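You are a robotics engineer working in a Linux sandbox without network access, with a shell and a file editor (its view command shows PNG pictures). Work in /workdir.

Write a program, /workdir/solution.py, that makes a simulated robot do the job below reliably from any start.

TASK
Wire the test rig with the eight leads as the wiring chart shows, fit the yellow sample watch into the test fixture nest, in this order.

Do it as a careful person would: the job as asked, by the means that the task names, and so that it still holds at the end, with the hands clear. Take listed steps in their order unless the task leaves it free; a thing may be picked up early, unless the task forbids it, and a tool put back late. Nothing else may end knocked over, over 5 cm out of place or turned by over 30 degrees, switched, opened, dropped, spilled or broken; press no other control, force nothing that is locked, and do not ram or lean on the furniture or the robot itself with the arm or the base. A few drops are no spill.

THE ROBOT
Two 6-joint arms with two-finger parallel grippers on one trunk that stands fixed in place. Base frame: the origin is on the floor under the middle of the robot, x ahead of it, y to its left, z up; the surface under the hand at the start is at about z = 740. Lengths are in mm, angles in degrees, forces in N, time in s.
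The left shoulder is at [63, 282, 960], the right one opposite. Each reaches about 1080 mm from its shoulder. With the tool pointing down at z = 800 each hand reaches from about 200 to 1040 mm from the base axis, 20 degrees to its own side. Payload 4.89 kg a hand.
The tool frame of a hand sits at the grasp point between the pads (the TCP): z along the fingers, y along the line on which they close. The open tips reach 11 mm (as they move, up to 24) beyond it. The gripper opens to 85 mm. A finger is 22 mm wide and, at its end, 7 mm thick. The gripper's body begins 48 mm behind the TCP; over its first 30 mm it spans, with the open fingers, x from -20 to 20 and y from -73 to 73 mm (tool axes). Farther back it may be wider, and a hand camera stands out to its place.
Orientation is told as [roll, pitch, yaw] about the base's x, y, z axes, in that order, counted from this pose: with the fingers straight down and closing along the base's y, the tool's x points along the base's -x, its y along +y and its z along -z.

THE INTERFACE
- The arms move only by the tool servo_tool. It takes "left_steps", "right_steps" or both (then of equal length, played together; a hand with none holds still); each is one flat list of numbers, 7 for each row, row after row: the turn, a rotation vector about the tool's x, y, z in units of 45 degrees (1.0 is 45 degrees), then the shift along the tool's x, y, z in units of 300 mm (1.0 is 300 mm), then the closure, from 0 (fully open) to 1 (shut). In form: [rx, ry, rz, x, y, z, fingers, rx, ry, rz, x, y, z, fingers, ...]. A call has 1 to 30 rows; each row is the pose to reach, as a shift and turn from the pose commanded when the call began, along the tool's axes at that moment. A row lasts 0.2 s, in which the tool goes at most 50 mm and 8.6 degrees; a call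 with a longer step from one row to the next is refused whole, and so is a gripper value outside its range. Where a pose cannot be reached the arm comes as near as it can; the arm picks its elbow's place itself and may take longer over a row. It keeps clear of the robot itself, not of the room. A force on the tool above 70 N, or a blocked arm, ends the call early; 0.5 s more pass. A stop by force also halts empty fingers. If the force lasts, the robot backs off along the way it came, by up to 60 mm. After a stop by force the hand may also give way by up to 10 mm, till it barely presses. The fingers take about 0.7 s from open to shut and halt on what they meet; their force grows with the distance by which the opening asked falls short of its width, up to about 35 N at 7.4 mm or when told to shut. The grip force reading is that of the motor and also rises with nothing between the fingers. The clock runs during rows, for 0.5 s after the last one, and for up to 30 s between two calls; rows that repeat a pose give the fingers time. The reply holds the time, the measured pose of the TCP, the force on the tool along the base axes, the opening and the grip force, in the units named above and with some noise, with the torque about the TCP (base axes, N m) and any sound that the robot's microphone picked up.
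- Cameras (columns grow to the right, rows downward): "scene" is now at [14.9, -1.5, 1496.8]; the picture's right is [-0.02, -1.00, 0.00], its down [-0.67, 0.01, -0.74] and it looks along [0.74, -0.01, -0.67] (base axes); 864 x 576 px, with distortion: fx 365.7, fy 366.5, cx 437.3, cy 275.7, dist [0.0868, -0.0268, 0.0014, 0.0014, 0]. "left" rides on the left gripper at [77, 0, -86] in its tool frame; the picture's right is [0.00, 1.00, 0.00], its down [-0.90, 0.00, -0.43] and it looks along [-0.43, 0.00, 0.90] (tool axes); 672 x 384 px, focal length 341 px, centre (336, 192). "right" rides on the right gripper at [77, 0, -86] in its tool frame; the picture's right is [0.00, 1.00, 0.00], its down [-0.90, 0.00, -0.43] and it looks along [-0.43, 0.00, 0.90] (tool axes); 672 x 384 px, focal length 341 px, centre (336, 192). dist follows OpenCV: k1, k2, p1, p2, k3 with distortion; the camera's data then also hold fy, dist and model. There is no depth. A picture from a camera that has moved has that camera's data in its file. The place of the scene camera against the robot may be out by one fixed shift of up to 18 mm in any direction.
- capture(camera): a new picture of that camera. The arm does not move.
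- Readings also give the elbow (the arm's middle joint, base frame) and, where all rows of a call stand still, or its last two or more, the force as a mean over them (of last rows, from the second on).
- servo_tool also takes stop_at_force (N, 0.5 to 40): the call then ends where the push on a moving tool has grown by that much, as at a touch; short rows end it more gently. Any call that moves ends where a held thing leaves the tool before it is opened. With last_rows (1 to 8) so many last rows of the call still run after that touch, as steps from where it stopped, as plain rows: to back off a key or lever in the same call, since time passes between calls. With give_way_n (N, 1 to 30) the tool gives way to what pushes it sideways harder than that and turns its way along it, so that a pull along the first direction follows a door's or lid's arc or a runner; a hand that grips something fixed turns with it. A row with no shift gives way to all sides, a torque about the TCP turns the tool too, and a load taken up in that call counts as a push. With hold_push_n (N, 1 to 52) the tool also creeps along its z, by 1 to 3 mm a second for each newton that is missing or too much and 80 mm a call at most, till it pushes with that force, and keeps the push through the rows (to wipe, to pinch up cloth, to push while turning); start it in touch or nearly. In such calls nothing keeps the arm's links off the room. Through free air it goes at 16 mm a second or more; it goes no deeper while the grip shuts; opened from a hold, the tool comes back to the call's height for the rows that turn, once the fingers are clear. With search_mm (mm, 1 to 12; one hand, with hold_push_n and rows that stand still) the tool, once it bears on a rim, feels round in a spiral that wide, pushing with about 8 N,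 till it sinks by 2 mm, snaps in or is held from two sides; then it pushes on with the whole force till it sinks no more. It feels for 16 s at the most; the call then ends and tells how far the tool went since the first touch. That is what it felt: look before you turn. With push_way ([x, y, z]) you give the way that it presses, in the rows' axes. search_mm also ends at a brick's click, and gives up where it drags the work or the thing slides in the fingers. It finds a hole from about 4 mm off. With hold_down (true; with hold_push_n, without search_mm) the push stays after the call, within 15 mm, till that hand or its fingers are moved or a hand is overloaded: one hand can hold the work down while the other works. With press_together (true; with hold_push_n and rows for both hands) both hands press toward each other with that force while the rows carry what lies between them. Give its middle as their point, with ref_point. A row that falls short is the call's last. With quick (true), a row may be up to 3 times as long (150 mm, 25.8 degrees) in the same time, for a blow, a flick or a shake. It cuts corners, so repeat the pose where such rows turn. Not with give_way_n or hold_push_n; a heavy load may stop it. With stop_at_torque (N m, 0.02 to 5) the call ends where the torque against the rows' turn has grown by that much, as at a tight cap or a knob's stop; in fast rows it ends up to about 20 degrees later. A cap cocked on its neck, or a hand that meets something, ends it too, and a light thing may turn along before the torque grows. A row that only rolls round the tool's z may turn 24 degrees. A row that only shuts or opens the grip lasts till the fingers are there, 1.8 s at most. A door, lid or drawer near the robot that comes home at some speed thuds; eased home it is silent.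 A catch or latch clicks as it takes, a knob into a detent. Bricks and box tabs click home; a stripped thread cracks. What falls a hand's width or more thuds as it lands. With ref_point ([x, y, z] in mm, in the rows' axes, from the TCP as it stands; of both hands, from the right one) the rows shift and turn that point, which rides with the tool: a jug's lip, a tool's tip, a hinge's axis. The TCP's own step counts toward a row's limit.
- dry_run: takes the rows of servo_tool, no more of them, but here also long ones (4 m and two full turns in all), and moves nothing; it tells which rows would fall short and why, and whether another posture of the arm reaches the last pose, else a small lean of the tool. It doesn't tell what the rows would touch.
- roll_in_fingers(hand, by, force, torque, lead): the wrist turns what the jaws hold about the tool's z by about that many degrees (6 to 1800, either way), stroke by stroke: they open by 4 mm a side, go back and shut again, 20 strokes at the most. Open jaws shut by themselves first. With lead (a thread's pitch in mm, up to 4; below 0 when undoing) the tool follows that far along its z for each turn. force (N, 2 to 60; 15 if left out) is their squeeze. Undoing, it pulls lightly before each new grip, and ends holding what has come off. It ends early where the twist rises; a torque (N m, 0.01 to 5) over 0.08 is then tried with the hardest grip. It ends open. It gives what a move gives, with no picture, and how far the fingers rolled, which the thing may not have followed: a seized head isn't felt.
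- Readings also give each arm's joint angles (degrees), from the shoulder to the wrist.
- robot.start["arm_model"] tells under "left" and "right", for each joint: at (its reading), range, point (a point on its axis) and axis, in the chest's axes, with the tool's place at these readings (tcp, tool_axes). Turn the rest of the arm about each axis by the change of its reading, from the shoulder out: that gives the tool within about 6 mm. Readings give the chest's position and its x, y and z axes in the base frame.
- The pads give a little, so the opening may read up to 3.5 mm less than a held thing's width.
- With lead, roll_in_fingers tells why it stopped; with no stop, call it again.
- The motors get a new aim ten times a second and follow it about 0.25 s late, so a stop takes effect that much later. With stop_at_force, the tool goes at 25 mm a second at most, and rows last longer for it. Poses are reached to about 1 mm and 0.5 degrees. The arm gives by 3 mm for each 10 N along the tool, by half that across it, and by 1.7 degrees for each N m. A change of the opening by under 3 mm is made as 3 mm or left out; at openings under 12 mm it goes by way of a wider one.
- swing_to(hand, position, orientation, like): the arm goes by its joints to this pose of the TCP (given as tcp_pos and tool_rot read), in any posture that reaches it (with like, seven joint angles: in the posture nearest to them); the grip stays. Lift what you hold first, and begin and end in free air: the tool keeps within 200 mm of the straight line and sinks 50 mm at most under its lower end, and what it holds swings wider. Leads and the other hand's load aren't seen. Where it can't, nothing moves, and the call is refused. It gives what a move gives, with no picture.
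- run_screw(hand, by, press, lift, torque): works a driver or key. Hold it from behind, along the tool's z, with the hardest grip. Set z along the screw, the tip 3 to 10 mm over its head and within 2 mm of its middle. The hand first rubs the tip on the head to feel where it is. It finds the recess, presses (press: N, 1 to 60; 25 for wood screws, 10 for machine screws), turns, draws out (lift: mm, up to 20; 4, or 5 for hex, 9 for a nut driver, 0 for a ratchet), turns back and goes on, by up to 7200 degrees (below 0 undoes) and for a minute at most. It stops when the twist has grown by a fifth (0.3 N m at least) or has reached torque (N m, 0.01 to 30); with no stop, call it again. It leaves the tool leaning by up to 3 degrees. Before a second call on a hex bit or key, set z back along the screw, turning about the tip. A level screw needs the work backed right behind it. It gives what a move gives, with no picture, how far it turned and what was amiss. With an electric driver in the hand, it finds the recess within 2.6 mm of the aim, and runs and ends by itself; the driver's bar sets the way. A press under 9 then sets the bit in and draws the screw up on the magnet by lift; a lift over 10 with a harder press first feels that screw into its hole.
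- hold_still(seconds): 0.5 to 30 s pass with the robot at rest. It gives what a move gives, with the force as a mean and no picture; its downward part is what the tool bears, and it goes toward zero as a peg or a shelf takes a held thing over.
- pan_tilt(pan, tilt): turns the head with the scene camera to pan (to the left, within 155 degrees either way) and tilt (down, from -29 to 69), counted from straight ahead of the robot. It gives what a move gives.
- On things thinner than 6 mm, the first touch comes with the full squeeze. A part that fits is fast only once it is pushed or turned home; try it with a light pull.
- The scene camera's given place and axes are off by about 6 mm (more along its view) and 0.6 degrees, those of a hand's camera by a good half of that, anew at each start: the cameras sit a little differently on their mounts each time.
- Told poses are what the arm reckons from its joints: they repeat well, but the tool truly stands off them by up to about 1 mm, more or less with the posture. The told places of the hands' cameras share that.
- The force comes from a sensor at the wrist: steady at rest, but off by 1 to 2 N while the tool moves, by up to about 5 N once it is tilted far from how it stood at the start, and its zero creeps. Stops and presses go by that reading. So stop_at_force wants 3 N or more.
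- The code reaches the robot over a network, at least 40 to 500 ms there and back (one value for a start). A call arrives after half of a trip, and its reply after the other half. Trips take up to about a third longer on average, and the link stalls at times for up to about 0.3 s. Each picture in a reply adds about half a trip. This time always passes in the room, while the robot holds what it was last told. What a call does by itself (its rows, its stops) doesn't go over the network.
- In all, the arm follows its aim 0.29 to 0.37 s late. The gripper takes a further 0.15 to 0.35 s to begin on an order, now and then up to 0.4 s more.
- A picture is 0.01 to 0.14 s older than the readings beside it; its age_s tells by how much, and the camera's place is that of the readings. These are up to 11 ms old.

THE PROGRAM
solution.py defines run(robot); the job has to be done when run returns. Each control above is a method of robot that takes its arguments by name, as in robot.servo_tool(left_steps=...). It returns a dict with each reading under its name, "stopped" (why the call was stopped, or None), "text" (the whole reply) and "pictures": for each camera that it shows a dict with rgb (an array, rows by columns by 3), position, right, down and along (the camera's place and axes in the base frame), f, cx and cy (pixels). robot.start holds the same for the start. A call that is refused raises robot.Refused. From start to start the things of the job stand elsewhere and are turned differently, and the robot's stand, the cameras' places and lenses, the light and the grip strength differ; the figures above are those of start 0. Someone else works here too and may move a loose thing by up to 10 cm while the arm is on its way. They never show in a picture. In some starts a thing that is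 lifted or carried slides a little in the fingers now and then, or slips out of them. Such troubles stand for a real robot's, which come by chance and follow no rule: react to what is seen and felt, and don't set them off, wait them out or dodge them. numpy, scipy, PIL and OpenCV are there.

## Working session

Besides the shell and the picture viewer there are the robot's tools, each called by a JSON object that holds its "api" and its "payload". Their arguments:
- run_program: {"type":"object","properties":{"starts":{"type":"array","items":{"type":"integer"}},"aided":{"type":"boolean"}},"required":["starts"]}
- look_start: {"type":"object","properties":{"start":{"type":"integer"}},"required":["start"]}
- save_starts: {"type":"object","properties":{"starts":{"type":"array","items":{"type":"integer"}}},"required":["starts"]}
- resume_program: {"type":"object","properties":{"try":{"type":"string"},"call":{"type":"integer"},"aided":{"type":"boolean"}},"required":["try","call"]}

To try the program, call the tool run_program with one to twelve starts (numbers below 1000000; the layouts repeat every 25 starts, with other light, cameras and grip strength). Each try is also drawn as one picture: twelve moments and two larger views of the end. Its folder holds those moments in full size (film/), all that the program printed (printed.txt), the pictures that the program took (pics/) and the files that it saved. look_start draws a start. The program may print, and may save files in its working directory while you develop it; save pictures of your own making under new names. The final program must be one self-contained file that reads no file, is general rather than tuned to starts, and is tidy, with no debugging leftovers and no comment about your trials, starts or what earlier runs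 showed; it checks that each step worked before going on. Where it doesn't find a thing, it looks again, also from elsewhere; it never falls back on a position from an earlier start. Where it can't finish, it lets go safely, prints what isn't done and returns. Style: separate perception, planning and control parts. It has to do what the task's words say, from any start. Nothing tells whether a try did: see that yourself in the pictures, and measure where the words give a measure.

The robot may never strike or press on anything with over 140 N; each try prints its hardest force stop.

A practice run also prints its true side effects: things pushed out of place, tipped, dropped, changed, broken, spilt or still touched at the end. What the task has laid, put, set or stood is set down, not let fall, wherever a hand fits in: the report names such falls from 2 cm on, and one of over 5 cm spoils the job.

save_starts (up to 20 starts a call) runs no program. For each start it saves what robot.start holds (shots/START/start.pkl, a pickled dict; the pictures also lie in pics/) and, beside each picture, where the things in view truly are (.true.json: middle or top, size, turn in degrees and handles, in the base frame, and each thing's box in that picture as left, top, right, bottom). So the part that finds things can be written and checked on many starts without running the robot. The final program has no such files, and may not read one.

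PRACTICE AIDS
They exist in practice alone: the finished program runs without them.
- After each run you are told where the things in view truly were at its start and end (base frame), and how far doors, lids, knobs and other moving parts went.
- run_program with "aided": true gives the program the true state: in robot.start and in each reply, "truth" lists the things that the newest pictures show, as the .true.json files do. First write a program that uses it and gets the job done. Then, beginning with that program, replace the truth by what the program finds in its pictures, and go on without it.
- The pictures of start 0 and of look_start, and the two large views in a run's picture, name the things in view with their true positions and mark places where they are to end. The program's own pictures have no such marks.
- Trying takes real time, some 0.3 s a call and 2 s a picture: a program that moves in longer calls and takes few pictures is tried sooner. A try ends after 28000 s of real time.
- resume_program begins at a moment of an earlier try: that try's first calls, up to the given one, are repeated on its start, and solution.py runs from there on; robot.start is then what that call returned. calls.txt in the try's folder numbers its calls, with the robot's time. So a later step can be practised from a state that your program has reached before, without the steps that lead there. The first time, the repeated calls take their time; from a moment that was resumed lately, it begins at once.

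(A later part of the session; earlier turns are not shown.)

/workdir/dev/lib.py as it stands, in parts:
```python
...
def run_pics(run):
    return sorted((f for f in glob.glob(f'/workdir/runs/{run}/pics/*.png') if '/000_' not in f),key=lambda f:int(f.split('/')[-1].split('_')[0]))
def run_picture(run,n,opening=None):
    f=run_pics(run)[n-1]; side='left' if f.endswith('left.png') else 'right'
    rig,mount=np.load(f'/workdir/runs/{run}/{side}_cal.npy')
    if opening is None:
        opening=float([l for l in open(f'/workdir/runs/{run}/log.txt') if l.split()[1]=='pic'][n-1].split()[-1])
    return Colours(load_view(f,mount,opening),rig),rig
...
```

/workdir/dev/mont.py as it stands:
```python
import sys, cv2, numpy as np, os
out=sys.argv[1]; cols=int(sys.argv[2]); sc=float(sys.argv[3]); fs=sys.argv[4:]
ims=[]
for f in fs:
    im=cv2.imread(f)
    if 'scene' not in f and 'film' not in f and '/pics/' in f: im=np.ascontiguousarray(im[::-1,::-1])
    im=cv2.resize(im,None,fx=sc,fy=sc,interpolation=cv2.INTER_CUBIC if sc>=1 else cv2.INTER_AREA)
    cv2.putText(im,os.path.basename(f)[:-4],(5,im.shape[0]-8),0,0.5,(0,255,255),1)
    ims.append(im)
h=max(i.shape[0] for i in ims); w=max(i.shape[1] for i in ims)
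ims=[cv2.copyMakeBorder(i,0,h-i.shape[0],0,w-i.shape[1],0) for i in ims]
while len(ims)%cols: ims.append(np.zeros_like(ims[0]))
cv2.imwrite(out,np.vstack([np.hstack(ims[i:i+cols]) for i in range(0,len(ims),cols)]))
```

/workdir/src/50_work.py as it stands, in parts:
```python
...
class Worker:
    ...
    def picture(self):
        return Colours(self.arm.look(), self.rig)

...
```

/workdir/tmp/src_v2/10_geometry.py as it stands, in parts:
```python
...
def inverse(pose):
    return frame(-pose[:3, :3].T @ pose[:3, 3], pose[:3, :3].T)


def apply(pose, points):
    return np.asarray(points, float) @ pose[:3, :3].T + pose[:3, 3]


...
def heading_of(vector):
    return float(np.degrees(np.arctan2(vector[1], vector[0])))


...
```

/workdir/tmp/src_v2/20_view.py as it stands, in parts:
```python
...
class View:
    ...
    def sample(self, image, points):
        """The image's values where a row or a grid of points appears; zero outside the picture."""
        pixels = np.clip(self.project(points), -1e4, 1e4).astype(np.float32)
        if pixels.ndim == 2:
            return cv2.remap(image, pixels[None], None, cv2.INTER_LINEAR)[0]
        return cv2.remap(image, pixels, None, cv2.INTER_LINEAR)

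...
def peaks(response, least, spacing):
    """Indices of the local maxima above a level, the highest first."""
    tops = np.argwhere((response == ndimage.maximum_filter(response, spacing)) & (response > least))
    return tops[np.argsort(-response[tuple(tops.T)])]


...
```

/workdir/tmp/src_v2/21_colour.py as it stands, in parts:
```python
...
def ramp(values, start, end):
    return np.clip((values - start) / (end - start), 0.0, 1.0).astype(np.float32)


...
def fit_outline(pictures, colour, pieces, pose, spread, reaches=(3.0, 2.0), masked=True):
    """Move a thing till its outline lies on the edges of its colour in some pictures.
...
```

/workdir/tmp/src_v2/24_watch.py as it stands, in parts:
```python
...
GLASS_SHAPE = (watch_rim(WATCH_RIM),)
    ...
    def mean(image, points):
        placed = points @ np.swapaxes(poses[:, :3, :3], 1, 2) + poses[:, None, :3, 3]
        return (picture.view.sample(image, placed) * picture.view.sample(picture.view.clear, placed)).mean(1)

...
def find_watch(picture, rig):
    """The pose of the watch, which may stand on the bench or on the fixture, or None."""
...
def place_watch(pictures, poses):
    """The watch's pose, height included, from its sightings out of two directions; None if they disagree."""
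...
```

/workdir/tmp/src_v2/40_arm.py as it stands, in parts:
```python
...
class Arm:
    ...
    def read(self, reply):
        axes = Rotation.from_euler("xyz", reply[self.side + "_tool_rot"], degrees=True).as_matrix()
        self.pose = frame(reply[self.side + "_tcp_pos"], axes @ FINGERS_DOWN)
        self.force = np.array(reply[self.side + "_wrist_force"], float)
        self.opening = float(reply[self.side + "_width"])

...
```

```bash
cd /workdir && cat src/25_bench.py src/24_watch.py src/34_watchplan.py src/31_plan.py
```

```text
# ---------------------------------------------------------------------------
# Perception: the state of the bench
# ---------------------------------------------------------------------------

class Bench:
    """What is known so far of the leads, the sockets and the watch."""

    def __init__(self):
        self.loose = []
        self.gaps = {}
        self.tried_home = set()
        self.hidden = set()
        self.setbacks = []
        self.berthed = {}
        self.watch = None
        self.cover = {colour: np.zeros(bench_cells(np.eye(4), 0.0).shape[:2], bool) for colour in CHART}

    def open_sockets(self, colour):
        return [socket for socket in CHART[colour] if socket not in self.gaps]

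    def short_sockets(self):
        return [socket for socket, gap in self.gaps.items() if gap > HOME_GAP]

    def wired(self):
        return len(self.gaps) == len(SOCKETS) and not self.short_sockets()

    def setbacks_at(self, plug):
        """For each time that this plug could not be taken where it lies: where along it that was tried, or None."""
        return [along for other, along in self.setbacks
                if other.colour == plug.colour and np.linalg.norm(other.place - plug.place) < 15.0]

    def plugs(self, colour):
        """The loose plugs of a lead that are still worth trying."""
        return [plug for plug in self.loose if plug.colour == colour and len(self.setbacks_at(plug)) < 3]

    def distance_to(self, colours):
        """A map of the distance to the nearest lead of some colours."""
        free = ~np.any([np.zeros_like(self.cover["red"]), *(self.cover[colour] for colour in colours)], 0)
        return 2.0 * np.minimum(cv2.distanceTransform(free.astype(np.uint8), cv2.DIST_L2, 3), 500.0)

    def handedness(self, plug, rig):
        """From +1 where the cord's set would have this plug in the left one of its sockets to -1 for the right one."""
        others = [other for other in self.loose if other.colour == plug.colour and other is not plug]
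        cord = bench_cells(rig, 0.0)[self.cover[plug.colour]]
        cord = cord[np.linalg.norm(cord - plug.place, axis=-1) < CORD_LENGTH]
        if not others or not len(cord):
            return 0.0
        bulge = np.cross(cord.mean(0) - plug.place, unit(others[0].place - plug.place))[2]
        return float(np.clip(bulge / 15.0, -1.0, 1.0))

    def is_overlaid(self, colour):
        """Whether a wired cord touches this lead."""
        wired = [other for other in CHART if not self.open_sockets(other)]
        return bool(np.any(self.distance_to(wired)[self.cover[colour]] < 5.0))

    def note_berth(self, colour):
        """Count a lead's move out of the way, and rank it above all others."""
        count = self.berthed.get(colour, (0, 0))[0]
        self.berthed[colour] = (count + 1, 1 + sum(count for count, _ in self.berthed.values()))

    def forget(self, plug):
        self.loose = [other for other in self.loose if other is not plug]

    def expect(self, plug):
        """Note where the only loose plug of a lead has been laid."""
        self.loose = [other for other in self.loose if other.colour != plug.colour] + [plug]

    def update(self, pictures, rig):
        self.update_sockets(pictures, rig)
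        self.update_plugs(pictures, rig)
        self.update_cover(pictures, rig)

    def update_cover(self, pictures, rig):
        cells = bench_cells(rig, CORD_RADIUS)
        nearness = [np.where(picture.view.sees(cells), np.linalg.norm(cells - picture.view.eye, axis=-1), np.inf)
                    for picture in pictures]
        for index, picture in enumerate(pictures):
            best = (np.argmin(nearness, 0) == index) & np.isfinite(nearness[index])
            for colour, cover in self.cover.items():
                cover[best] = picture.shows(colour, cells)[0][best] > 0.5
        for colour, cover in self.cover.items():
            if self.watch is not None and colour in ("black", "yellow"):
                cover &= np.linalg.norm((cells - self.watch[:3, 3])[..., :2], axis=-1) > 48.0
            labels = ndimage.label(ndimage.binary_dilation(cover, iterations=2))[0]
            for index, box in enumerate(ndimage.find_objects(labels)):
                if np.hypot(*labels[box].shape) < 26:
                    cover[labels == index + 1] = False

    def update_sockets(self, pictures, rig):
        for socket, colour in LEAD_OF.items():
            near = [picture for picture in pictures
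                    if abs((inverse(rig) @ picture.view.camera)[1, 3] - SOCKETS[socket]) < 75.0]
            if not near:
                continue
            if any(see_socket(picture.view, rig, socket, 3.0) is not None for picture in near):
                self.gaps.pop(socket, None)
                self.tried_home.discard(socket)
                self.hidden.discard(socket)
                continue
            gap = seating(near, rig, colour, socket)
            if gap is not None and (socket not in self.tried_home or gap > 2 * HOME_GAP):
                self.gaps[socket] = gap
            if socket not in self.gaps:
                self.hidden.add(socket)

    def update_plugs(self, pictures, rig):
        unseen = [plug for plug in self.loose
                  if not any(picture.view.sees(apply(plug.pose, flat_points([-45, 45], [-20, 20]))).all()
                             for picture in pictures)]
        self.loose = []
        for colour in CHART:
            missing = len(self.open_sockets(colour))
            found = [plug for picture in pictures if missing for plug in find_plugs(picture, rig, colour)]
            found += [replace(plug, likeness=min(plug.likeness, 0.85)) for plug in unseen if plug.colour == colour]
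            if self.watch is not None:
                found = [plug for plug in found
                         if plug.likeness > 0.9 or np.linalg.norm((plug.place - self.watch[:3, 3])[:2]) > 45.0]
            self.loose += distinct(found)[:missing]


# ---------------------------------------------------------------------------
# Perception: the watch
# ---------------------------------------------------------------------------

def watch_rim(inset):
    """Points round the watch's top, set in from its edge."""
    angles = np.radians(np.arange(5.0, 360.0, 10.0))
    ways = np.column_stack([np.cos(angles), np.sin(angles), np.zeros(len(angles))])
    return np.sign(ways) * (WATCH_CASE / 2 - WATCH_CORNER) + ways * (WATCH_CORNER - inset)


GLASS_SHAPE = (watch_rim(WATCH_RIM),)
WATCH_TOPS = (WATCH_HEIGHT - SOCKET_HEIGHT, WATCH_HEIGHT + NEST[2])
NESTED = frame(NEST + WATCH_HEIGHT * Z)
BEFORE_NEST = frame([-210.0, 0.0, WATCH_TOPS[0]])


def watch_likeness(picture, poses):
    """How well each pose explains a yellow rim round a dark glass."""
    def mean(image, points):
        placed = points @ np.swapaxes(poses[:, :3, :3], 1, 2) + poses[:, None, :3, 3]
        return (picture.view.sample(image, placed) * picture.view.sample(picture.view.clear, placed)).mean(1)

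    length, width = (WATCH_CASE[:2] - WATCH_RIM) / 2
    rim = np.concatenate([flat_points([-length, length], np.arange(-9, 10, 3)),
                          flat_points(np.arange(-12, 13, 3), [-width, width])])
    glass = flat_points(np.arange(-14, 15, 7), [-11, 0, 11])
    yellow = ramp(picture.paint("yellow"), 0.1, 0.6) * ramp(picture.darkness, 0.5, 0.1)
    return mean(yellow, rim) * mean(ramp(picture.darkness, 0.2, 0.6), glass)


def find_watch(picture, rig):
    """The pose of the watch, which may stand on the bench or on the fixture, or None."""
    best = (0.5, None)
    for top in WATCH_TOPS:
        cells = grid(np.arange(BENCH_FRONT, 150.0, 2.0), np.arange(-BENCH_HALF, BENCH_HALF, 2.0), [top])[:, :, 0]
        cells = apply(rig, cells)
        yellow, seen = picture.shows("yellow", cells)
        ring = cv2.blur(yellow * seen, (23, 23)) - 3.0 * cv2.blur(yellow, (9, 9))
        ring *= cv2.blur(picture.view.sample(picture.darkness, cells), (9, 9)) > 0.4
        for cell in peaks(ring, 0.08, 15)[:3]:
            seeds = cells[tuple(cell)] + flat_points(np.arange(-9.0, 9.1, 1.5), np.arange(-9.0, 9.1, 1.5))
            poses = np.array([frame(seed, turn(Z, heading)) for heading in range(0, 180, 10) for seed in seeds])
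            pose = poses[np.argmax(watch_likeness(picture, poses))]
            pose, edged = fit_outline([picture], "dark", GLASS_SHAPE, pose, [4.0, 4.0, 0.2, 0.1, 0.1, 10.0])
            likeness = watch_likeness(picture, pose[None])[0] * edged
            if likeness > best[0] + (0.0 if best[1] is None else 0.2):
                best = (likeness, pose)
    if best[1] is not None: log("watch", round(best[0], 2), best[1][:3, 3])
    return best[1]


def place_watch(pictures, poses):
    """The watch's pose, height included, from its sightings out of two directions; None if they disagree."""
    crossings = [np.eye(3) - np.outer(ray, ray)
                 for ray in (unit(pose[:3, 3] - picture.view.eye) for picture, pose in zip(pictures, poses))]
    middle = np.linalg.solve(sum(crossings), sum(crossing @ pose[:3, 3] for crossing, pose in zip(crossings, poses)))
    pose, edged = fit_outline(pictures, "dark", GLASS_SHAPE, frame(middle, poses[-1][:3, :3]),
                              [3.0, 3.0, 3.0, 6.0, 6.0, 10.0])
    log(" tilt", pose[2, :2] * 57.3, round(edged, 2))
    if edged < 0.7:
        return None
    level = pose[2, 2] > np.cos(np.radians(3.5))
    return frame(pose[:3, 3], turn(Z, heading_of(pose[:3, 0]))) if level else pose


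def held_watch(picture, grip):
    """How far the held watch has slid in the fingers, from the foot of its base against the fixture; or None."""
    length, width = WATCH_BASE[:2] / 2
    foot = (grid([-length], [-width, width], [-WATCH_HEIGHT, 7.0 - WATCH_HEIGHT]).reshape(-1, 3),)
    expected = picture.view.tool @ grip
    shifts = grid(np.arange(-9.0, 9.1, 1.0), [-0.6, 0.0, 0.6], np.arange(-9.0, 3.1, 0.6)).reshape(-1, 3)
    pose = search_outline(picture, "dark", foot, expected, shifts, (0,))[0]
    pose, edged = fit_outline([picture], "dark", foot, pose, [3.0, 1.0, 3.0, 0.5, 0.01, 0.5])
    log(" watch held", (inverse(expected) @ pose)[:3, 3], round(edged, 2))
    return (inverse(expected) @ pose)[:3, 3] * [1, 0, 1] if edged > 0.45 else None


# ---------------------------------------------------------------------------
# Planning: the watch
# ---------------------------------------------------------------------------

def watch_hold(lean):
    """The tool's pose in the watch's frame, with the pads on the long sides of its base."""
    axes = tool_axes(0.0, lean)
    heel = axes @ [FINGER_HALF, 0.0, tip_reach(WATCH_BASE[1])]
    return frame([lean / 6 - FINGER_HALF, 0.0, 5.0 - WATCH_HEIGHT] - heel, axes)


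def plan_watch(room, watch, goal):
    """The tool's pose that takes the watch for a goal, and the watch's pose in the tool frame; or None."""
    ends = sorted((watch, watch @ frame(axes=turn(Z, 180.0))), key=lambda pose: -pose[0, 0])
    for lean, end in itertools.product(np.arange(8.0, 39.0, 2.0), ends):
        hold = watch_hold(lean)
        if all(room.allows(shifted(pose @ hold, height * Z), WATCH_OPENING, 1.0, "watch")
               for pose in (end, goal) for height in (0.0, 30.0)):
            return end @ hold, inverse(hold)
    return None


def is_nested(rig, watch):
    miss = inverse(rig @ NESTED) @ watch
    return bool(np.all(np.abs(miss[:3, 3]) < [3.0, 2.6, 2.0]) and abs(miss[0, 0]) > np.cos(np.radians(6.0)))


# ---------------------------------------------------------------------------
# Planning: room for the hand
# ---------------------------------------------------------------------------

@lru_cache(maxsize=None)
def hand_points(opening):
    shares = np.linspace(0.0, 1.0, 6)[:, None]
    return np.concatenate([start + shares * (end - start)
                           for piece in hand_pieces(opening) for start, end in itertools.combinations(piece, 2)])


class Room:
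    """Tells where one arm's hand may be: within reach and clear of the solid things."""

    def __init__(self, reach, rig, bench):
        self.reach, self.rig = reach, rig
        self.floor = -SOCKET_HEIGHT
        blocks = [((0.0, right, self.floor), (BOX_DEPTH, left, top)) for right, left, top in BOXES]
        blocks.append(((CHART_STAND, -BENCH_HALF, self.floor), (400.0, BENCH_HALF, 400.0)))
        self.fixed = np.array(blocks)
        self.bench = bench

    def blocks(self, ignore):
        blocks = [socket_place(socket) + [(-38.0 - gap, -7.0, -7.0), (0.0, 7.0, 7.0)]
                  for socket, gap in self.bench.gaps.items() if socket != ignore]
        if self.bench.watch is not None and ignore != "watch":
            blocks.append(apply(inverse(self.rig), self.bench.watch[:3, 3]) + [(-30.0, -30.0, -30.0), (30.0, 30.0, 0.0)])
        return np.array([*self.fixed, *blocks])

    def fits(self, pose, opening, margin=3.0, ignore=None):
        points = apply(inverse(self.rig) @ pose, hand_points(round(opening)))[:, None]
        blocks = self.blocks(ignore)
        return not np.any(np.all((points > blocks[:, 0] - margin) & (points < blocks[:, 1] + margin), -1))

    def allows(self, pose, opening, margin=3.0, ignore=None):
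        return self.reach.allows(pose) and self.fits(pose, opening, margin, ignore)

    def bench_height(self, place):
        return apply(self.rig, [*apply(inverse(self.rig), place)[:2], self.floor])[2]

    def viewpoints(self, target, headings, leans, distance, off_axis):
        """Poses from which the camera sees a target at that distance and angle from the fingers' direction."""
        spot = CAMERA_PLACE + distance * (turn(Y, -off_axis) @ Z)
        for lean, heading in itertools.product(leans, headings):
            axes = tool_axes(heading, lean)
            pose = frame(target - axes @ spot, axes)
            if self.allows(pose, LOOK_OPENING, 10.0) and self.reach.allows(shifted(pose, 60.0 * Z)):
                yield pose


def lowest_tip(tool, opening):
    corners = grid([-FINGER_HALF, FINGER_HALF], [-opening / 2, opening / 2], [tip_reach(opening)]).reshape(-1, 3)
    return apply(tool, corners)[:, 2].min()


# ---------------------------------------------------------------------------
# Planning: grasps of a plug
# ---------------------------------------------------------------------------

@dataclass
class Grasp:
    """How the fingers stand to a plug; with a twist near zero the camera is on the cord's side."""
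    twist: float
    lean: float
    along: float
    opening: float = 24.0
    shallow: bool = False
    direct: bool = True
    cost: float = 0.0

    def tool(self, plug_pose):
        axes = plug_pose[:3, :3] @ tool_axes(self.twist, self.lean)
        tool = frame(apply(plug_pose, self.along * X), axes)
        tips = plug_pose[2, 3] - PLUG_RADIUS + (4.6 if self.shallow else 0.8)
        return shifted(tool, axes[:, 2] * (tips - lowest_tip(tool, 2 * PLUG_RADIUS)) / axes[2, 2])


def grip_of(tool, plug_pose):
    """A plug's pose in the tool frame once the pads have centred it."""
    local = inverse(tool) @ plug_pose
    along, across = unit(local[:3, 0] * [1, 0, 1]), Y * np.sign(local[1, 1])
    return frame(local[:3, 3] * [1, 0, 1], np.column_stack([along, across, np.cross(along, across)]))


def at_socket(rig, socket, grip, gap, aside=0.0, up=0.0):
    """The tool's pose that holds a plug before a socket, a gap short of home."""
    return rig @ frame(socket_place(socket) + [-PLUG_HALF - gap, aside, up]) @ inverse(grip)


def before_socket(rig, socket, grip):
    return at_socket(rig, socket, grip, 50.0, up=30.0)


def clutter_costs(clutter, along):
    """The ways to stand the fingers beside a plug, as opening, shallowness and cost."""
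    if clutter is None:
        return [(24.0, False, 0.0)]
    crossed = any(abs(crossing - along) < FINGER_HALF + 2.0 for crossing in clutter.crossings)
    ways = []
    for opening in (24.0, 21.0, 18.0, 30.0):
        half = opening / 2
        blocked = clutter.area(clutter.bodies, along, PLUG_RADIUS, half + 4.0) > 3
        grazing = clutter.area(clutter.bodies, along, PLUG_RADIUS, half + 9.0) > 3
        underfoot = clutter.area(clutter.cords, along, half - 0.5, half + 8.5) > 5
        between_pads = clutter.area(clutter.cords, along, PLUG_RADIUS, half) > 5
        cost = 30.0 * blocked + 12.0 * crossed + 2.0 * grazing + underfoot + between_pads + 0.01 * (opening - 24.0) ** 2
        ways.append((opening, between_pads, cost))
    return ways


def plan_grasp(room, plug, socket, clutter=None):
    """The best grasp of a plug: one that can take it into the socket, or else one that can move it; or None."""
    grasps, failed = [], room.bench.setbacks_at(plug)
    for along in (-3.0, -6.0, -9.0, -12.0, 0.0, 4.0, 9.0, 13.0, -17.0):
        opening, shallow, cost = min(clutter_costs(clutter, along), key=lambda way: way[2])
        cost += 0.09 * abs(along + 3.0) + 6.0 * sum(tried is not None and abs(tried - along) < 7.0 for tried in failed)
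        if socket is not None and -12.0 <= along <= 0.0:
            grasps += [Grasp(twist, lean, along, opening, shallow, True, cost + 0.05 * lean + 0.04 * abs(twist))
                       for twist in (0.0, 4.0, -4.0, 8.0, -8.0) for lean in (4.0, 8.0, 12.0, 16.0, 22.0)]
        grasps += [Grasp(side + twist, lean, along, opening, shallow, False,
                         5.0 * (socket is not None) + cost + 0.03 * abs(lean) + 0.04 * abs(twist))
                   for side in (0.0, 180.0) for twist in (0.0, 8.0, -8.0) for lean in (0.0, 12.0, -12.0, 25.0, -25.0)]
    for grasp in sorted(grasps, key=lambda grasp: grasp.cost):
        tool = grasp.tool(plug.pose)
        if not (room.reach.allows(tool) and room.reach.allows(shifted(tool, LIFT * Z))):
            continue
        if grasp.direct:
            grip = grip_of(tool, plug.pose)
            if not (room.reach.allows(at_socket(room.rig, socket, grip, -10.0))
                    and room.fits(at_socket(room.rig, socket, grip, 0.0), 2 * PLUG_RADIUS, 2.0)):
                continue
        if room.fits(tool, grasp.opening) and room.fits(shifted(tool, 25.0 * Z), grasp.opening):
            return grasp
    return None
```

```bash
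cd /workdir && ls runs runs/014* | head -40; cat dev/lg.py dev/pic.py dev/lib.py; tail -60 runs/014_start35/log.txt 2>/dev/null || ls runs/014*35*
```

```text
runs:
002_start0
003_start0
004_start0
005_start1
005_start10
005_start11
005_start2
005_start25
005_start3
005_start4
005_start5
005_start6
005_start7
005_start8
005_start9
007_start1
007_start10
007_start11
007_start2
007_start25
007_start3
007_start4
007_start5
007_start6
007_start7
007_start8
007_start9
008_start25
009_start1
009_start7
010_start1
010_start3
010_start4
011_start11
011_start6
012_start25
012_start26
012_start27
012_start28
import sys
# lg.py run_start from to : log lines between picture numbers
n=0
for l in open(f'/workdir/runs/{sys.argv[1]}/log.txt'):
    t=l.rstrip().split(None,1)[1]
    if t.startswith('pic'): n+=1; continue
    if int(sys.argv[2])<=n<=int(sys.argv[3]) and not t.startswith(('seating','heard') if len(sys.argv)<5 else ('xx',)):
        if t.startswith('STOP'): t='STOP '+t[95:]
        print(f'[{n}]',t[:200].replace('Grasp','').replace('opening','op').replace('shallow','sh'))
import sys,glob,subprocess
# pic.py run_start cols scale n1 n2 ... (n = index among the program's own pictures, from 1)
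fs=sorted((f for f in glob.glob(f'/workdir/runs/{sys.argv[1]}/pics/*.png') if '/000_' not in f),key=lambda f:int(f.split('/')[-1].split('_')[0]))
subprocess.run(['python3','/workdir/dev/mont.py','/workdir/tmp/m.png',sys.argv[2],sys.argv[3]]+[fs[int(n)-1] for n in sys.argv[4:]])
import sys, json, glob, os, pickle, time
import numpy as np, cv2
np.set_printoptions(suppress=True, precision=2, linewidth=200)
exec(''.join(open(f).read() for f in sorted(glob.glob('/workdir/src/[0-9]*.py'))))
CAM_IN_TOOL=frame(CAMERA_PLACE,np.column_stack([[0,1,0],[-0.9028,0,-0.4301],[-0.4301,0,0.9028]]))
def load_view(path,mount=np.eye(4),opening=85):
    path=path.replace('.png','')
    d=json.load(open(path+'.json')); d['rgb']=cv2.imread(path+'.png')[:,:,::-1]
    told=frame(d['position'],np.column_stack([d['right'],d['down'],d['along']]))
    v=View(d,mount,told@inverse(CAM_IN_TOOL),opening); v.path=path; return v
def save(path,rgb,scale=1):
    im=np.clip(rgb,0,255).astype(np.uint8)
    if im.ndim==3: im=im[:,:,::-1]
    if scale!=1: im=cv2.resize(im,None,fx=scale,fy=scale,interpolation=cv2.INTER_CUBIC if scale>1 else cv2.INTER_AREA)
    cv2.imwrite(path,im)
def tile(ims,cols):
    ims=[i if i.ndim==3 else np.dstack([i]*3) for i in ims]
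    h=max(i.shape[0] for i in ims); w=max(i.shape[1] for i in ims)
    ims=[np.pad(i,((0,h-i.shape[0]),(0,w-i.shape[1]),(0,0))) for i in ims]
    while len(ims)%cols: ims.append(ims[0]*0)
    return np.vstack([np.hstack(ims[i:i+cols]) for i in range(0,len(ims),cols)])
STARTS=[1,2,3,4,5,6,7,8,9,10,11,25]
def load_start(s,run='007'):
    d=f'/workdir/runs/{run}_start{s}'
    log=pickle.load(open(glob.glob(d+'/**/log.pkl',recursive=True)[0],'rb'))
    out={'truth':log['truth']}
    for side in ('left','right'):
        rig,mount=log[side]
        fs=sorted(glob.glob(f'{d}/pics/*_{side}.png'))
        V=[load_view(f,mount) for f in fs]
        out[side]=dict(rig=rig,mount=mount,start=V[0],cal=V[1:8],over=V[8:11],close=V[11:])
    return out
def true_plugs(D):
    out=[]
    for t in D['truth']:
        c=t['name'].split()[0]; h=t['yaw']-90
        out.append(Plug(c,frame(np.array(t['centre'])-(2 if PIN[c]>10 else 0)*(turn(Z,h)@X),turn(Z,h)),1))
    return out
def run_pics(run):
    return sorted((f for f in glob.glob(f'/workdir/runs/{run}/pics/*.png') if '/000_' not in f),key=lambda f:int(f.split('/')[-1].split('_')[0]))
def run_picture(run,n,opening=None):
    f=run_pics(run)[n-1]; side='left' if f.endswith('left.png') else 'right'
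    rig,mount=np.load(f'/workdir/runs/{run}/{side}_cal.npy')
    if opening is None:
        opening=float([l for l in open(f'/workdir/runs/{run}/log.txt') if l.split()[1]=='pic'][n-1].split()[-1])
    return Colours(load_view(f,mount,opening),rig),rig
def first_bench(run):
    b=Bench()
    for ns in (range(8,13),range(20,25)):
        P=[run_picture(run,n) for n in ns]; b.update([p for p,_ in P],P[0][1])
    return b,P[0][1]
def top_view(run,ns,scale=1.0,ys=(500,-500),xs=(10,-280)):
    best=None
    for n in ns:
        p,rig=run_picture(run,n)
        cells=apply(rig,grid(np.arange(xs[0],xs[1],-1/scale),np.arange(ys[0],ys[1],-1/scale),[2-SOCKET_HEIGHT])[:,:,0])
        d=np.where(p.view.sees(cells),np.linalg.norm(cells-p.view.eye,axis=-1),np.inf); im=p.view.sample(p.view.rgb,cells)
        if best is None: best,out=d,im
        else: out[d<best]=im[d<best]; best=np.minimum(best,d)
    return out
2268 seating fixture chg 0.97 0.1
2268 seating meter out 0.96 -0.6
2268 seating fixture bat+ 0.98 0.0
2268 seating fixture data 0.98 -0.2
2268 seating fixture clk 0.86 0.1
2268 survey left  gaps {} 16 hidden set()
2271   astray [-2.5 -0.8  0.3] [-0.2  0.   0.1]
2273   pic r [ 712.2 -584.6  933. ] 85.2
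2275   pic r [ 710.2 -454.5  935.3] 85.2
2277   pic r [ 711.8 -324.5  934.6] 85.2
2279   pic r [ 711.7 -195.1  934.5] 85.2
2281   pic r [712.4 -64.5 935. ] 85.2
2282 seating fixture chg 0.97 1.2
2282 seating logger data 0.93 -0.2
2282 seating fixture data 0.98 0.9
2282 seating logger clk 0.96 0.2
2282 seating fixture clk 0.89 0.8
2282 seating tester out 0.96 -0.2
2282 seating fixture mic 0.98 -0.2
2282 seating tester in 0.98 -0.2
2282 seating fixture spk 0.98 -0.4
2282 survey right  gaps {} 16 hidden set()
2287   pic l [818.2 346.1 854.9] 45.1
2287 watch 0.9 [778.  346.  769.2]
2290   pic l [772.5 341.5 863. ] 45.1
2292   pic l [711.6 455.2 935.8] 85.2
2294   pic l [711.7 324.6 935.9] 85.2
2295   pic l [711.4 194.8 935.2] 85.2
2297   pic l [711.9  65.  935.1] 85.2
2299   pic l [711.8 -65.3 934.6] 85.2
2300 watch 0.73 [777.8 346.  769.2]
2300 seating supply + 0.98 -0.5
2300 seating meter in 0.93 0.6
2300 seating supply - 0.99 -0.5
2300 seating fixture bat- 0.93 -0.4
2300 seating supply 5 V 0.98 -0.5
2300 seating fixture chg 0.97 -0.2
2300 seating meter out 0.96 -0.9
2300 seating fixture bat+ 0.98 -0.1
2300 seating fixture data 0.98 -0.5
2300 seating fixture clk 0.88 -0.0
2300 survey left  gaps {} 16 hidden set()
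2305   pic r [ 711.1 -584.5  935. ] 85.2
2307   pic r [ 712.6 -454.9  934.8] 85.2
2309   pic r [ 711.1 -324.1  934.3] 85.2
2311   pic r [ 711.5 -195.4  934.8] 85.2
2313   pic r [712.1 -64.6 935.3] 85.2
2313 seating fixture chg 0.98 0.8
2313 seating logger data 0.94 -0.5
2313 seating fixture data 0.98 0.3
2313 seating logger clk 0.96 0.2
2313 seating fixture clk 0.86 -1.0
2313 seating tester out 0.96 -0.4
2313 seating fixture mic 0.98 0.2
2313 seating tester in 0.98 -0.5
2313 seating fixture spk 0.98 -0.1
2313 survey right  gaps {} 16 hidden set()
2319   pic l [818.9 345.2 854.3] 45.1
2319 watch 0.89 [778.1 346.1 769.2]
2321   pic l [771.9 341.2 863.1] 45.1
```

```bash
cd /workdir && python3 dev/pic.py 014_start35 2 1 267 268 && cat src/21_colour.py
```

```text
# ---------------------------------------------------------------------------
# Perception: colours and outlines
# ---------------------------------------------------------------------------

HUES = {  # from, to and the usual saturation, against the bench's grey
    "red": (-25.0, 13.5, 0.75), "orange": (13.5, 39.0, 0.65), "yellow": (39.0, 85.0, 0.68),
    "green": (95.0, 175.0, 0.46), "blue": (-175.0, -116.0, 0.58), "purple": (-116.0, -45.0, 0.45),
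}


def ramp(values, start, end):
    return np.clip((values - start) / (end - start), 0.0, 1.0).astype(np.float32)


class Colours:
    """How strongly each pixel of a view shows the colour of each lead."""

    def __init__(self, view, rig):
        self.view, self.scale = view, view.focal / (view.eye[2] - BENCH_HEIGHT)
        rows, columns = view.rgb.shape[:2]
        spots = view.at_height(grid(np.arange(rows), np.arange(columns))[..., ::-1], BENCH_HEIGHT)
        spots = apply(inverse(rig), spots)
        self.bench = (view.clear > 0.5) & (spots[..., 0] > BENCH_FRONT) & (spots[..., 0] < -4.0)
        self.bench &= np.abs(spots[..., 1]) < BENCH_HALF
        plain = self.bench if self.bench.mean() > 0.03 else view.clear > 0.5
        tint = np.median(view.rgb[plain], axis=0)
        smooth = cv2.GaussianBlur(view.rgb, (0, 0), 0.7) / tint
        red, green, blue = np.moveaxis(smooth, -1, 0)
        warm, cold = red - (green + blue) / 2, (green - blue) * 0.866
        self.hue = np.degrees(np.arctan2(cold, warm))
        self.saturation = np.hypot(warm, cold) / np.maximum(smooth.max(-1), 0.45)
        light = smooth.mean(-1)
        level = self.bench_level(light, plain & (self.saturation < 0.15) & (light > 0.36))
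        self.shade, self.darkness = light / level, -np.log(np.clip(smooth.max(-1) / level, 0.06, 1.1))
        self.brightest = np.clip(np.mean(250.0 / tint) / level, 1.12, 1.5)
        self.paints = {}

    def bench_level(self, light, plain):
        """The bench's brightness all over the picture, shadows included."""
        weight = plain[::4, ::4].astype(np.float32)
        small = light[::4, ::4]
        filling = (cv2.GaussianBlur(small * weight, (0, 0), 4) + 1e-4) / (cv2.GaussianBlur(weight, (0, 0), 4) + 1e-4)
        filled = np.clip(np.where(weight > 0, small, filling) * 128, 1, 255).astype(np.uint8)
        window = int(np.clip(5.5 * self.scale, 4, 20)) * 2 + 1
        level = cv2.GaussianBlur(cv2.medianBlur(filled, window).astype(np.float32), (0, 0), 1.5)
        return cv2.resize(level, light.shape[::-1]) / 128

    def paint(self, colour):
        if colour not in self.paints:
            neutral = ramp(self.saturation, 0.32, 0.18)
            if colour == "white":
                paint = ramp((self.shade - 1) / (self.brightest - 1), 0.15, 0.8) * neutral
            elif colour == "black":
                size = int(2.5 * self.scale) * 2 + 1
                gloss = cv2.getStructuringElement(cv2.MORPH_ELLIPSE, (size, size))
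                paint = cv2.morphologyEx(ramp(self.darkness, 0.25, 0.7), cv2.MORPH_CLOSE, gloss) * neutral
            else:
                start, end, usual = HUES[colour]
                paint = ramp(self.saturation, 0.2 * usual, 0.9 * usual)
                paint *= ramp(self.hue, start - 3, start + 3) * ramp(self.hue, end + 3, end - 3)
            self.paints[colour] = paint
        return self.paints[colour]

    def relief(self, colour):
        """An image that falls off at the edges of things of that colour."""
        if colour == "dark":
            return 1.0 - np.minimum(self.shade, 1.3)
        return self.darkness if colour == "black" else self.paint(colour)

    def shows(self, colour, points):
        """The colour's strength at some points, and whether each is in view."""
        return self.view.sample(self.paint(colour), points), self.view.sees(points)


def outline(view, pose, pieces):
    """Points round a thing of convex pieces as a view shows it, with their outward directions.

    The points are in the thing's frame, the directions in the picture.
    """
    shadows = [view.project(apply(pose, piece)).astype(np.float32) for piece in pieces]
    hulls = [cv2.convexHull(shadow, returnPoints=False).ravel() for shadow in shadows]
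    points, outward = [], []
    for index, (piece, shadow, hull) in enumerate(zip(pieces, shadows, hulls)):
        ring = np.append(hull, hull[0])
        sides = np.diff(shadow[ring], axis=0)
        lengths = np.append(0.0, np.cumsum(np.linalg.norm(sides, axis=1)))
        places = np.linspace(0.0, lengths[-1], int(np.clip(lengths[-1] / 2, 12, 90)), endpoint=False)
        rim = np.column_stack([np.interp(places, lengths, piece[ring, axis]) for axis in range(3)])
        along = sides[np.searchsorted(lengths, places, "right") - 1]
        normals = along[:, ::-1] * [1, -1] / np.linalg.norm(along, axis=1, keepdims=True)
        beyond = view.project(apply(pose, rim)) + 1.5 * normals
        free = np.ones(len(rim), bool)
        for other in set(range(len(pieces))) - {index}:
            polygon = shadows[other][hulls[other]]
            free &= [cv2.pointPolygonTest(polygon, tuple(map(float, pixel)), True) < -0.5 for pixel in beyond]
        points.append(rim[free])
        outward.append(normals[free])
    return np.concatenate(points), np.concatenate(outward)


def find_edges(paint, pixels, outward, reach):
    """Where the paint ends along each outward direction, and how sharply."""
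    offsets = np.arange(-reach - 1.5, reach + 1.6, 0.5)
    lines = (pixels[:, None] + offsets[:, None] * outward[:, None]).astype(np.float32)
    profile = cv2.remap(paint, lines[..., 0], lines[..., 1], cv2.INTER_LINEAR)
    drop = np.maximum(profile[:, :-6] - profile[:, 6:], 0.0)
    offsets = offsets[3:-3]
    best = offsets[np.argmax(drop * np.exp(-0.5 * (offsets / reach) ** 2), axis=1)]
    weights = drop ** 3 * (np.abs(offsets - best[:, None]) <= 1.5) + 1e-9
    found = (weights * offsets).sum(1) / weights.sum(1)
    return pixels + found[:, None] * outward, weights.max(1) ** (1 / 3)


def search_outline(picture, colour, pieces, pose, shifts, angles, masked=True):
    """The pose among some shifts and turns whose outline runs best along the colour's edges, and how well."""
    view, relief = picture.view, cv2.GaussianBlur(picture.relief(colour), (0, 0), 0.8)
    slopes = np.dstack([cv2.Sobel(relief, cv2.CV_32F, *order, scale=-0.125) for order in ((1, 0), (0, 1))])
    slopes /= np.linalg.norm(slopes, axis=-1, keepdims=True) + 0.06
    best = (pose, 0.0)
    for angle in angles:
        turned = pose @ frame(axes=turn(Z, angle))
        points, outward = outline(view, turned, pieces)
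        points = apply(turned, points) + (shifts @ pose[:3, :3].T)[:, None]
        agreement = np.maximum((view.sample(slopes, points) * outward).sum(-1), 0.0) ** 2
        seen = view.sees(points) | (not masked)
        scores = (agreement * seen).sum(1) / np.maximum(seen.sum(1), 0.7 * seen.shape[1])
        if scores.max() > best[1]:
            best = (shifted(turned, pose[:3, :3] @ shifts[scores.argmax()]), float(scores.max()))
    return best


def fit_outline(pictures, colour, pieces, pose, spread, reaches=(3.0, 2.0), masked=True):
    """Move a thing till its outline lies on the edges of its colour in some pictures.

    The spread tells how far it may shift and turn along its own axes. Returns the pose
    and the share of the outline in view that found an edge.
    """
    values, spread = np.zeros(7), np.append(spread, 0.5)
    for reach in reaches:
        marks = []
        for picture in pictures:
            view, placed = picture.view, pose @ small_frame(values)
            points, outward = outline(view, placed, pieces)
            seen = view.sees(apply(placed, points)) | (not masked)
            if seen.sum() >= 8:
                points, outward = points[seen], outward[seen]
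                edges, sharpness = find_edges(picture.relief(colour), view.project(apply(placed, points)), outward, reach)
                marks.append((view, points, outward, edges, ramp(sharpness, 0.08, 0.35)))
        if not marks:
            return pose, 0.0

        def misses(trial):
            moved = pose @ small_frame(trial)
            return np.concatenate([((view.project(apply(moved, points)) - edges) * outward).sum(1) + trial[6]
                                   for view, points, outward, edges, _ in marks])

        trust = np.concatenate([mark[4] for mark in marks])
        for _ in range(3):
            now = misses(values)
            slopes = np.column_stack([(misses(values + 0.01 * step) - now) / 0.01 for step in np.eye(7)])
            weights = trust / (1 + (now / (0.4 * reach)) ** 2) / 1.5 ** 2
            values = values - np.linalg.solve(slopes.T @ (slopes * weights[:, None]) + np.diag(spread ** -2.0),
                                              slopes.T @ (weights * now) + values / spread ** 2)
    return pose @ small_frame(values), float(np.mean(trust * (np.abs(misses(values)) < 1.3)))
```

View /workdir/tmp/m.png

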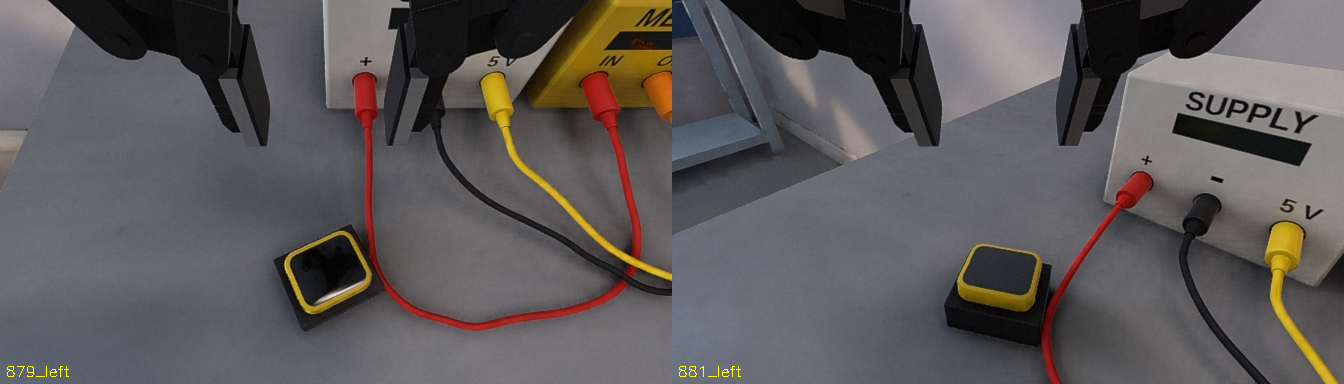

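```bash
cd /workdir && python3 - <<'E'
import re
p='src/21_colour.py'; s=open(p).read()
s=s.replace("""        light = smooth.mean(-1)
        level""","""        self.yellowness = np.minimum(red, green) - blue
        light = smooth.mean(-1)
        level""")
s=s.replace("""        if colour == "dark":
            return 1.0 - np.minimum(self.shade, 1.3)
""","""        if colour == "dark":
            return 1.0 - np.minimum(self.shade, 1.3)
        if colour == "not yellow":
            return -self.yellowness
""")
open(p,'w').write(s)
p='src/24_watch.py'; s=open(p).read()
s=s.replace('''"""How well each pose explains a yellow rim round a dark glass."""''','''"""How well each pose explains a yellow rim round a glass, which is dark unless it mirrors something."""''')
s=s.replace("""    return mean(yellow, rim) * mean(ramp(picture.darkness, 0.2, 0.6), glass)""","""    return mean(yellow, rim) * mean((1.0 - yellow) * (0.85 + 0.15 * ramp(picture.darkness, 0.2, 0.6)), glass)""")
s=s.replace("""        ring *= cv2.blur(picture.view.sample(picture.darkness, cells), (9, 9)) > 0.4
""","")
s=s.replace('''fit_outline([picture], "dark", GLASS_SHAPE''','''fit_outline([picture], "not yellow", GLASS_SHAPE''').replace('''fit_outline(pictures, "dark", GLASS_SHAPE''','''fit_outline(pictures, "not yellow", GLASS_SHAPE''')
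s=s.replace("peaks(ring, 0.08, 15)[:3]","peaks(ring, 0.08, 15)[:4]")
open(p,'w').write(s)
E
ls runs/014_start35 runs/014_start35/film | head -30; cat runs/014_start35/printed.txt; grep -n "watch" runs/014_start3[0-2]/log.txt | head -70
```

```text
runs/014_start35:
calls.txt
covers.png
film
film.png
left_cal.npy
log.txt
pics
printed.txt
right_cal.npy
solution.py

runs/014_start35/film:
00_0s.png
01_35s.png
02_99s.png
03_180s.png
04_261s.png
05_426s.png
06_589s.png
07_964s.png
08_1145s.png
09_1360s.png
10_1676s.png
11_1928s.png
Not done: its nest
runs/014_start30/log.txt:27:  83 watch 0.95 [807.2 489.2 768.3]
runs/014_start30/log.txt:55: 253 watch 0.84 [806.9 489.6 768.3]
runs/014_start30/log.txt:76: 317 watch 0.84 [807.  489.4 768.3]
runs/014_start30/log.txt:106: 451 watch 0.86 [807.2 489.9 768.4]
runs/014_start30/log.txt:129: 534 watch 0.84 [807.  489.6 768.4]
runs/014_start30/log.txt:160: 695 watch 0.86 [807.3 489.8 768.4]
runs/014_start30/log.txt:186: 774 watch 0.87 [806.9 489.3 768.4]
runs/014_start30/log.txt:219: 932 watch 0.85 [807.2 489.7 768.4]
runs/014_start30/log.txt:245:1003 watch 0.85 [807.2 489.5 768.4]
runs/014_start30/log.txt:582:2401 watch 0.86 [807.2 489.6 768.4]
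runs/014_start30/log.txt:595:2408 watch 0.77 [807.2 489.2 768.3]
runs/014_start30/log.txt:597:2411 watch 0.97 [807.2 489.7 768.3]
runs/014_start30/log.txt:599:2411  watch at (array([-94.1, 504.1,  -0.6]), 96)
runs/014_start30/log.txt:600:2415  watch down False [ 0.6 -0.3 -0.4]
runs/014_start30/log.txt:601:2417  watch width 40.0 [0. 0. 0.]
runs/014_start30/log.txt:604:2432  watch held [ 1.3  0.4 -1.5] 0.54
runs/014_start30/log.txt:606:2437  watch set (0.0, 0.0) True [ 0.  -0.1  0.6]
runs/014_start30/log.txt:609:2444 watch 0.83 [933.9 -14.  838.8]
runs/014_start30/log.txt:611:2447 watch 0.91 [933.8 -13.9 838.8]
runs/014_start30/log.txt:613:2447  watch at (array([33.4,  0.7, 68.8]), 0)
runs/014_start31/log.txt:26:  85 watch 0.9 [807.2 417.8 768.9]
runs/014_start31/log.txt:52: 264 watch 0.82 [807.5 417.9 768.9]
runs/014_start31/log.txt:75: 341 watch 0.88 [807.6 418.1 768.9]
runs/014_start31/log.txt:131: 659 watch 0.94 [807.2 417.6 768.9]
runs/014_start31/log.txt:161: 808 watch 0.82 [807.6 418.4 768.9]
runs/014_start31/log.txt:185: 878 watch 0.85 [807.5 417.9 768.9]
runs/014_start31/log.txt:215:1023 watch 0.81 [807.6 418.3 768.9]
runs/014_start31/log.txt:241:1093 watch 0.79 [807.7 418.  768.9]
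runs/014_start31/log.txt:427:1899 watch 0.81 [807.7 418.4 768.9]
runs/014_start31/log.txt:457:1967 watch 0.87 [807.6 418.1 768.9]
runs/014_start31/log.txt:474:1977 watch 0.9 [807.2 417.6 768.9]
runs/014_start31/log.txt:502:1995 watch 0.64 [806.9 417.8 768.9]
runs/014_start31/log.txt:504:1997 watch 0.99 [806.7 417.8 768.9]
runs/014_start31/log.txt:506:1997  watch at (array([-93.5, 532.6,  -1.8]), 92)
runs/014_start31/log.txt:507:2003  watch down False [ 1.1 -0.1  0.9]
runs/014_start31/log.txt:508:2005  watch width 40.0 [0. 0. 0.]
runs/014_start31/log.txt:510:2022  watch held [ 1.8  0.  -0.6] 0.56
runs/014_start31/log.txt:512:2026  watch set (0.0, 0.0) True [0.1 0.  0.7]
runs/014_start31/log.txt:515:2034 watch 0.88 [ 933.9 -114.6  838.3]
runs/014_start31/log.txt:517:2037 watch 0.87 [ 933.8 -114.6  838.3]
runs/014_start31/log.txt:519:2037  watch at (array([33.9, -0. , 68.5]), 0)
runs/014_start32/log.txt:26:  83 watch 0.95 [827.9 386.7 768.1]
runs/014_start32/log.txt:62: 298 watch 0.94 [827.8 387.1 768.1]
runs/014_start32/log.txt:117: 620 watch 0.93 [828.  387.2 768.1]
runs/014_start32/log.txt:158: 819 watch 0.83 [827.6 387.7 768.1]
runs/014_start32/log.txt:200:1012 watch 0.93 [828.1 387.  768. ]
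runs/014_start32/log.txt:404:1869 watch 0.83 [827.6 387.6 768.1]
runs/014_start32/log.txt:417:1874 watch 0.74 [827.9 386.8 768. ]
runs/014_start32/log.txt:419:1877 watch 0.55 [828.  387.4 768. ]
runs/014_start32/log.txt:421:1877  watch at (array([-72.2, 451.8,  -0.7]), 8)
runs/014_start32/log.txt:422:1881  watch down False [ 0.  -0.3 -0.2]
runs/014_start32/log.txt:423:1883  watch width 40.1 [0. 0. 0.]
runs/014_start32/log.txt:426:1902  watch held [ 1.8  0.4 -1.6] 0.54
runs/014_start32/log.txt:428:1908  watch set (0.0, 0.0) True [1.  0.6 1.7]
runs/014_start32/log.txt:431:1917 watch 0.84 [932.7 -64.  838.7]
runs/014_start32/log.txt:433:1920 watch 0.79 [932.4 -63.8 838.7]
runs/014_start32/log.txt:435:1920  watch at (array([32.4,  0.7, 68.9]), 0)
```

```bash
cd /workdir && cat > dev/t_watch.py <<'E'
exec(open('/workdir/dev/lib.py').read())
def log(*a): pass
for s in map(int,sys.argv[1:]):
    run=f'014_start{s}'
    L=[l.split(None,1)[1] for l in open(f'/workdir/runs/{run}/log.txt')]
    n=0; pairs=[]
    for l in L:
        if l.startswith('pic'): n+=1
        if l.startswith('watch at'): pairs.append((n,l.strip()))
    if s==35: pairs=[(n,'')]
    for n,l in pairs:
        P=[run_picture(run,k) for k in (n-1,n)]; rig=P[0][1]; P=[p for p,_ in P]
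        sc=[]
        def log(*a): sc.append(a[1] if a[0]=='watch' else a[2])
        S=[find_watch(p,rig) for p in P]
        w=place_watch(P,S) if all(x is not None for x in S) else None
        print(s,l[9:],'| new',sc,None if w is None else (apply(inverse(rig),w[:3,3]),round(heading_of(w[:3,0]),1)))
    # survey pictures: false positives
    out=[]
    N=len(run_pics(run))
    ops=[float(l.split()[-1]) for l in L if l.startswith('pic')]
    ks=[k for k in range(8,N+1) if ops[k-1]>80 and not 13<=k<=19]
    for k in ks[:10]+ks[10::4]:
        p,rig=run_picture(run,k); sc=[]
        w=find_watch(p,rig)
        if w is not None: out.append((k,round(float(sc[0]),2),*np.round(apply(inverse(rig),w[:3,3])).astype(int).tolist()))
    print('   ',out)
E
(python3 dev/t_watch.py 26 27 28 29 30 > tmp/a.txt &  python3 dev/t_watch.py 31 32 34 35 36 > tmp/b.txt; wait); cat tmp/a.txt tmp/b.txt
```

```text
26 (array([-29.3, 458.2,  -1.1]), -4) | new [np.float32(0.99), np.float32(0.99), 1.0] (array([-29.2, 458.2,  -1.8]), -4.1)
26 (array([34. ,  0.5, 69. ]), 0) | new [np.float32(0.8), np.float32(0.96), 0.97] (array([33.8,  0.5, 68.5]), 0.4)
    [(23, 0.75, -29, 458, -2), (24, 0.67, -29, 458, -2), (34, 0.68, -29, 459, -2), (48, 0.65, -29, 459, -2), (60, 0.76, -29, 459, -2), (95, 0.72, -29, 458, -2)]
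27 (array([-121.6,  429. ,   -1.5]), 141) | new [np.float32(0.99)] None
27 (array([32.2, -0.3, 69.1]), 0) | new [np.float32(0.91)] None
    [(22, 0.99, -121, 429, -2), (23, 0.99, -122, 429, -2), (24, 0.98, -122, 429, -2), (47, 0.87, -122, 429, -2), (81, 1.0, -122, 429, -2)]
28 (array([-66. , 541. ,  -0.4]), 139) | new [np.float32(0.98), np.float32(0.96), 1.0] (array([-66.3, 540.8,  -0.4]), 139.1)
28 (array([33.7, -1.4, 69.7]), 0) | new [np.float32(0.84), np.float32(0.92), 0.98] (array([33.6, -1.3, 69.2]), 0.1)
    [(22, 0.75, -67, 542, -2), (24, 0.96, -66, 541, -2), (121, 0.78, -66, 542, -2), (146, 0.96, -65, 541, -2)]
29 (array([-217.2,  465.1,   -1.7]), 14) | new [np.float32(0.98), np.float32(0.99), 1.0] (array([-217.3,  465.1,   -1.9]), 14.3)
29 (array([32.8, -0.1, 69. ]), 0) | new [np.float32(0.93)] None
    [(23, 0.99, -217, 465, -2), (77, 0.95, -218, 465, -2), (138, 0.95, -218, 465, -2), (159, 0.95, -218, 465, -2)]
30 (array([-94.1, 504.1,  -0.6]), 96) | new [np.float32(0.98), np.float32(0.99), 1.0] (array([-94.3, 504.1,  -0.9]), 95.6)
30 (array([33.4,  0.7, 68.8]), 0) | new [np.float32(0.86)] None
    [(22, 0.9, -94, 504, -2), (24, 0.97, -94, 504, -2), (30, 0.97, -94, 504, -2), (68, 0.9, -94, 504, -2), (76, 0.91, -94, 504, -2)]
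31 (array([-93.5, 532.6,  -1.8]), 92) | new [np.float32(0.97), np.float32(1.0), 1.0] (array([-93.7, 532.6,  -2.1]), 91.1)
31 (array([33.9, -0. , 68.5]), 0) | new [np.float32(0.95)] None
    [(22, 0.93, -93, 532, -2), (24, 0.94, -94, 532, -2), (30, 0.94, -94, 532, -2), (65, 0.92, -94, 533, -2), (149, 0.85, -93, 533, -2), (157, 0.91, -93, 532, -2)]
32 (array([-72.2, 451.8,  -0.7]), 8) | new [np.float32(0.98), np.float32(0.92), 1.0] (array([-72.2, 451.8,  -1.1]), 8.2)
32 (array([32.4,  0.7, 68.9]), 0) | new [np.float32(0.81), np.float32(0.9), 0.96] (array([32.4,  0.7, 68.3]), 0.4)
    [(22, 0.86, -73, 452, -2), (23, 0.95, -72, 452, -2), (24, 0.97, -72, 452, -2), (63, 0.96, -73, 452, -2), (136, 0.96, -72, 452, -2)]
34 (array([-61.6, 444.8,  -0.3]), 82) | new [np.float32(0.98), np.float32(0.97), 1.0] (array([-61.6, 444.8,  -0.8]), 81.8)
34 (array([34. ,  0.7, 69.1]), 0) | new [np.float32(0.88)] None
    [(22, 0.57, -61, 445, -2), (23, 0.94, -62, 445, -2), (24, 0.92, -61, 445, -2), (30, 0.92, -61, 445, -2), (146, 0.94, -61, 445, -2)]
35  | new [np.float32(0.88)] None
    [(22, 0.87, -122, 411, -2), (23, 0.91, -123, 411, -2), (24, 0.95, -123, 411, -2), (33, 0.93, -123, 411, -2), (45, 0.88, -122, 411, -2), (58, 0.9, -123, 411, -2), (67, 0.95, -123, 411, -2), (167, 0.94, -123, 411, -2), (173, 0.95, -123, 411, -2), (187, 0.9, -122, 411, -2), (211, 0.91, -123, 411, -2), (235, 0.92, -122, 411, -2), (259, 0.91, -122, 411, -2)]
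36 (array([-64.2, 460.3,  -1.5]), 35) | new [np.float32(0.99), np.float32(0.96), 1.0] (array([-64.1, 460.4,  -2.1]), 34.9)
36 (array([33.6,  0.5, 67.8]), 1) | new [np.float32(0.88)] None
    [(22, 0.87, -64, 460, -2), (23, 0.94, -65, 460, -2), (24, 0.94, -65, 461, -2), (65, 0.95, -65, 460, -2), (74, 0.86, -64, 461, -2), (80, 0.96, -64, 460, -2), (88, 0.97, -64, 460, -2), (114, 0.97, -65, 461, -2), (145, 0.87, -64, 460, -2), (153, 0.89, -64, 460, -2), (190, 0.96, -65, 461, -2)]
```

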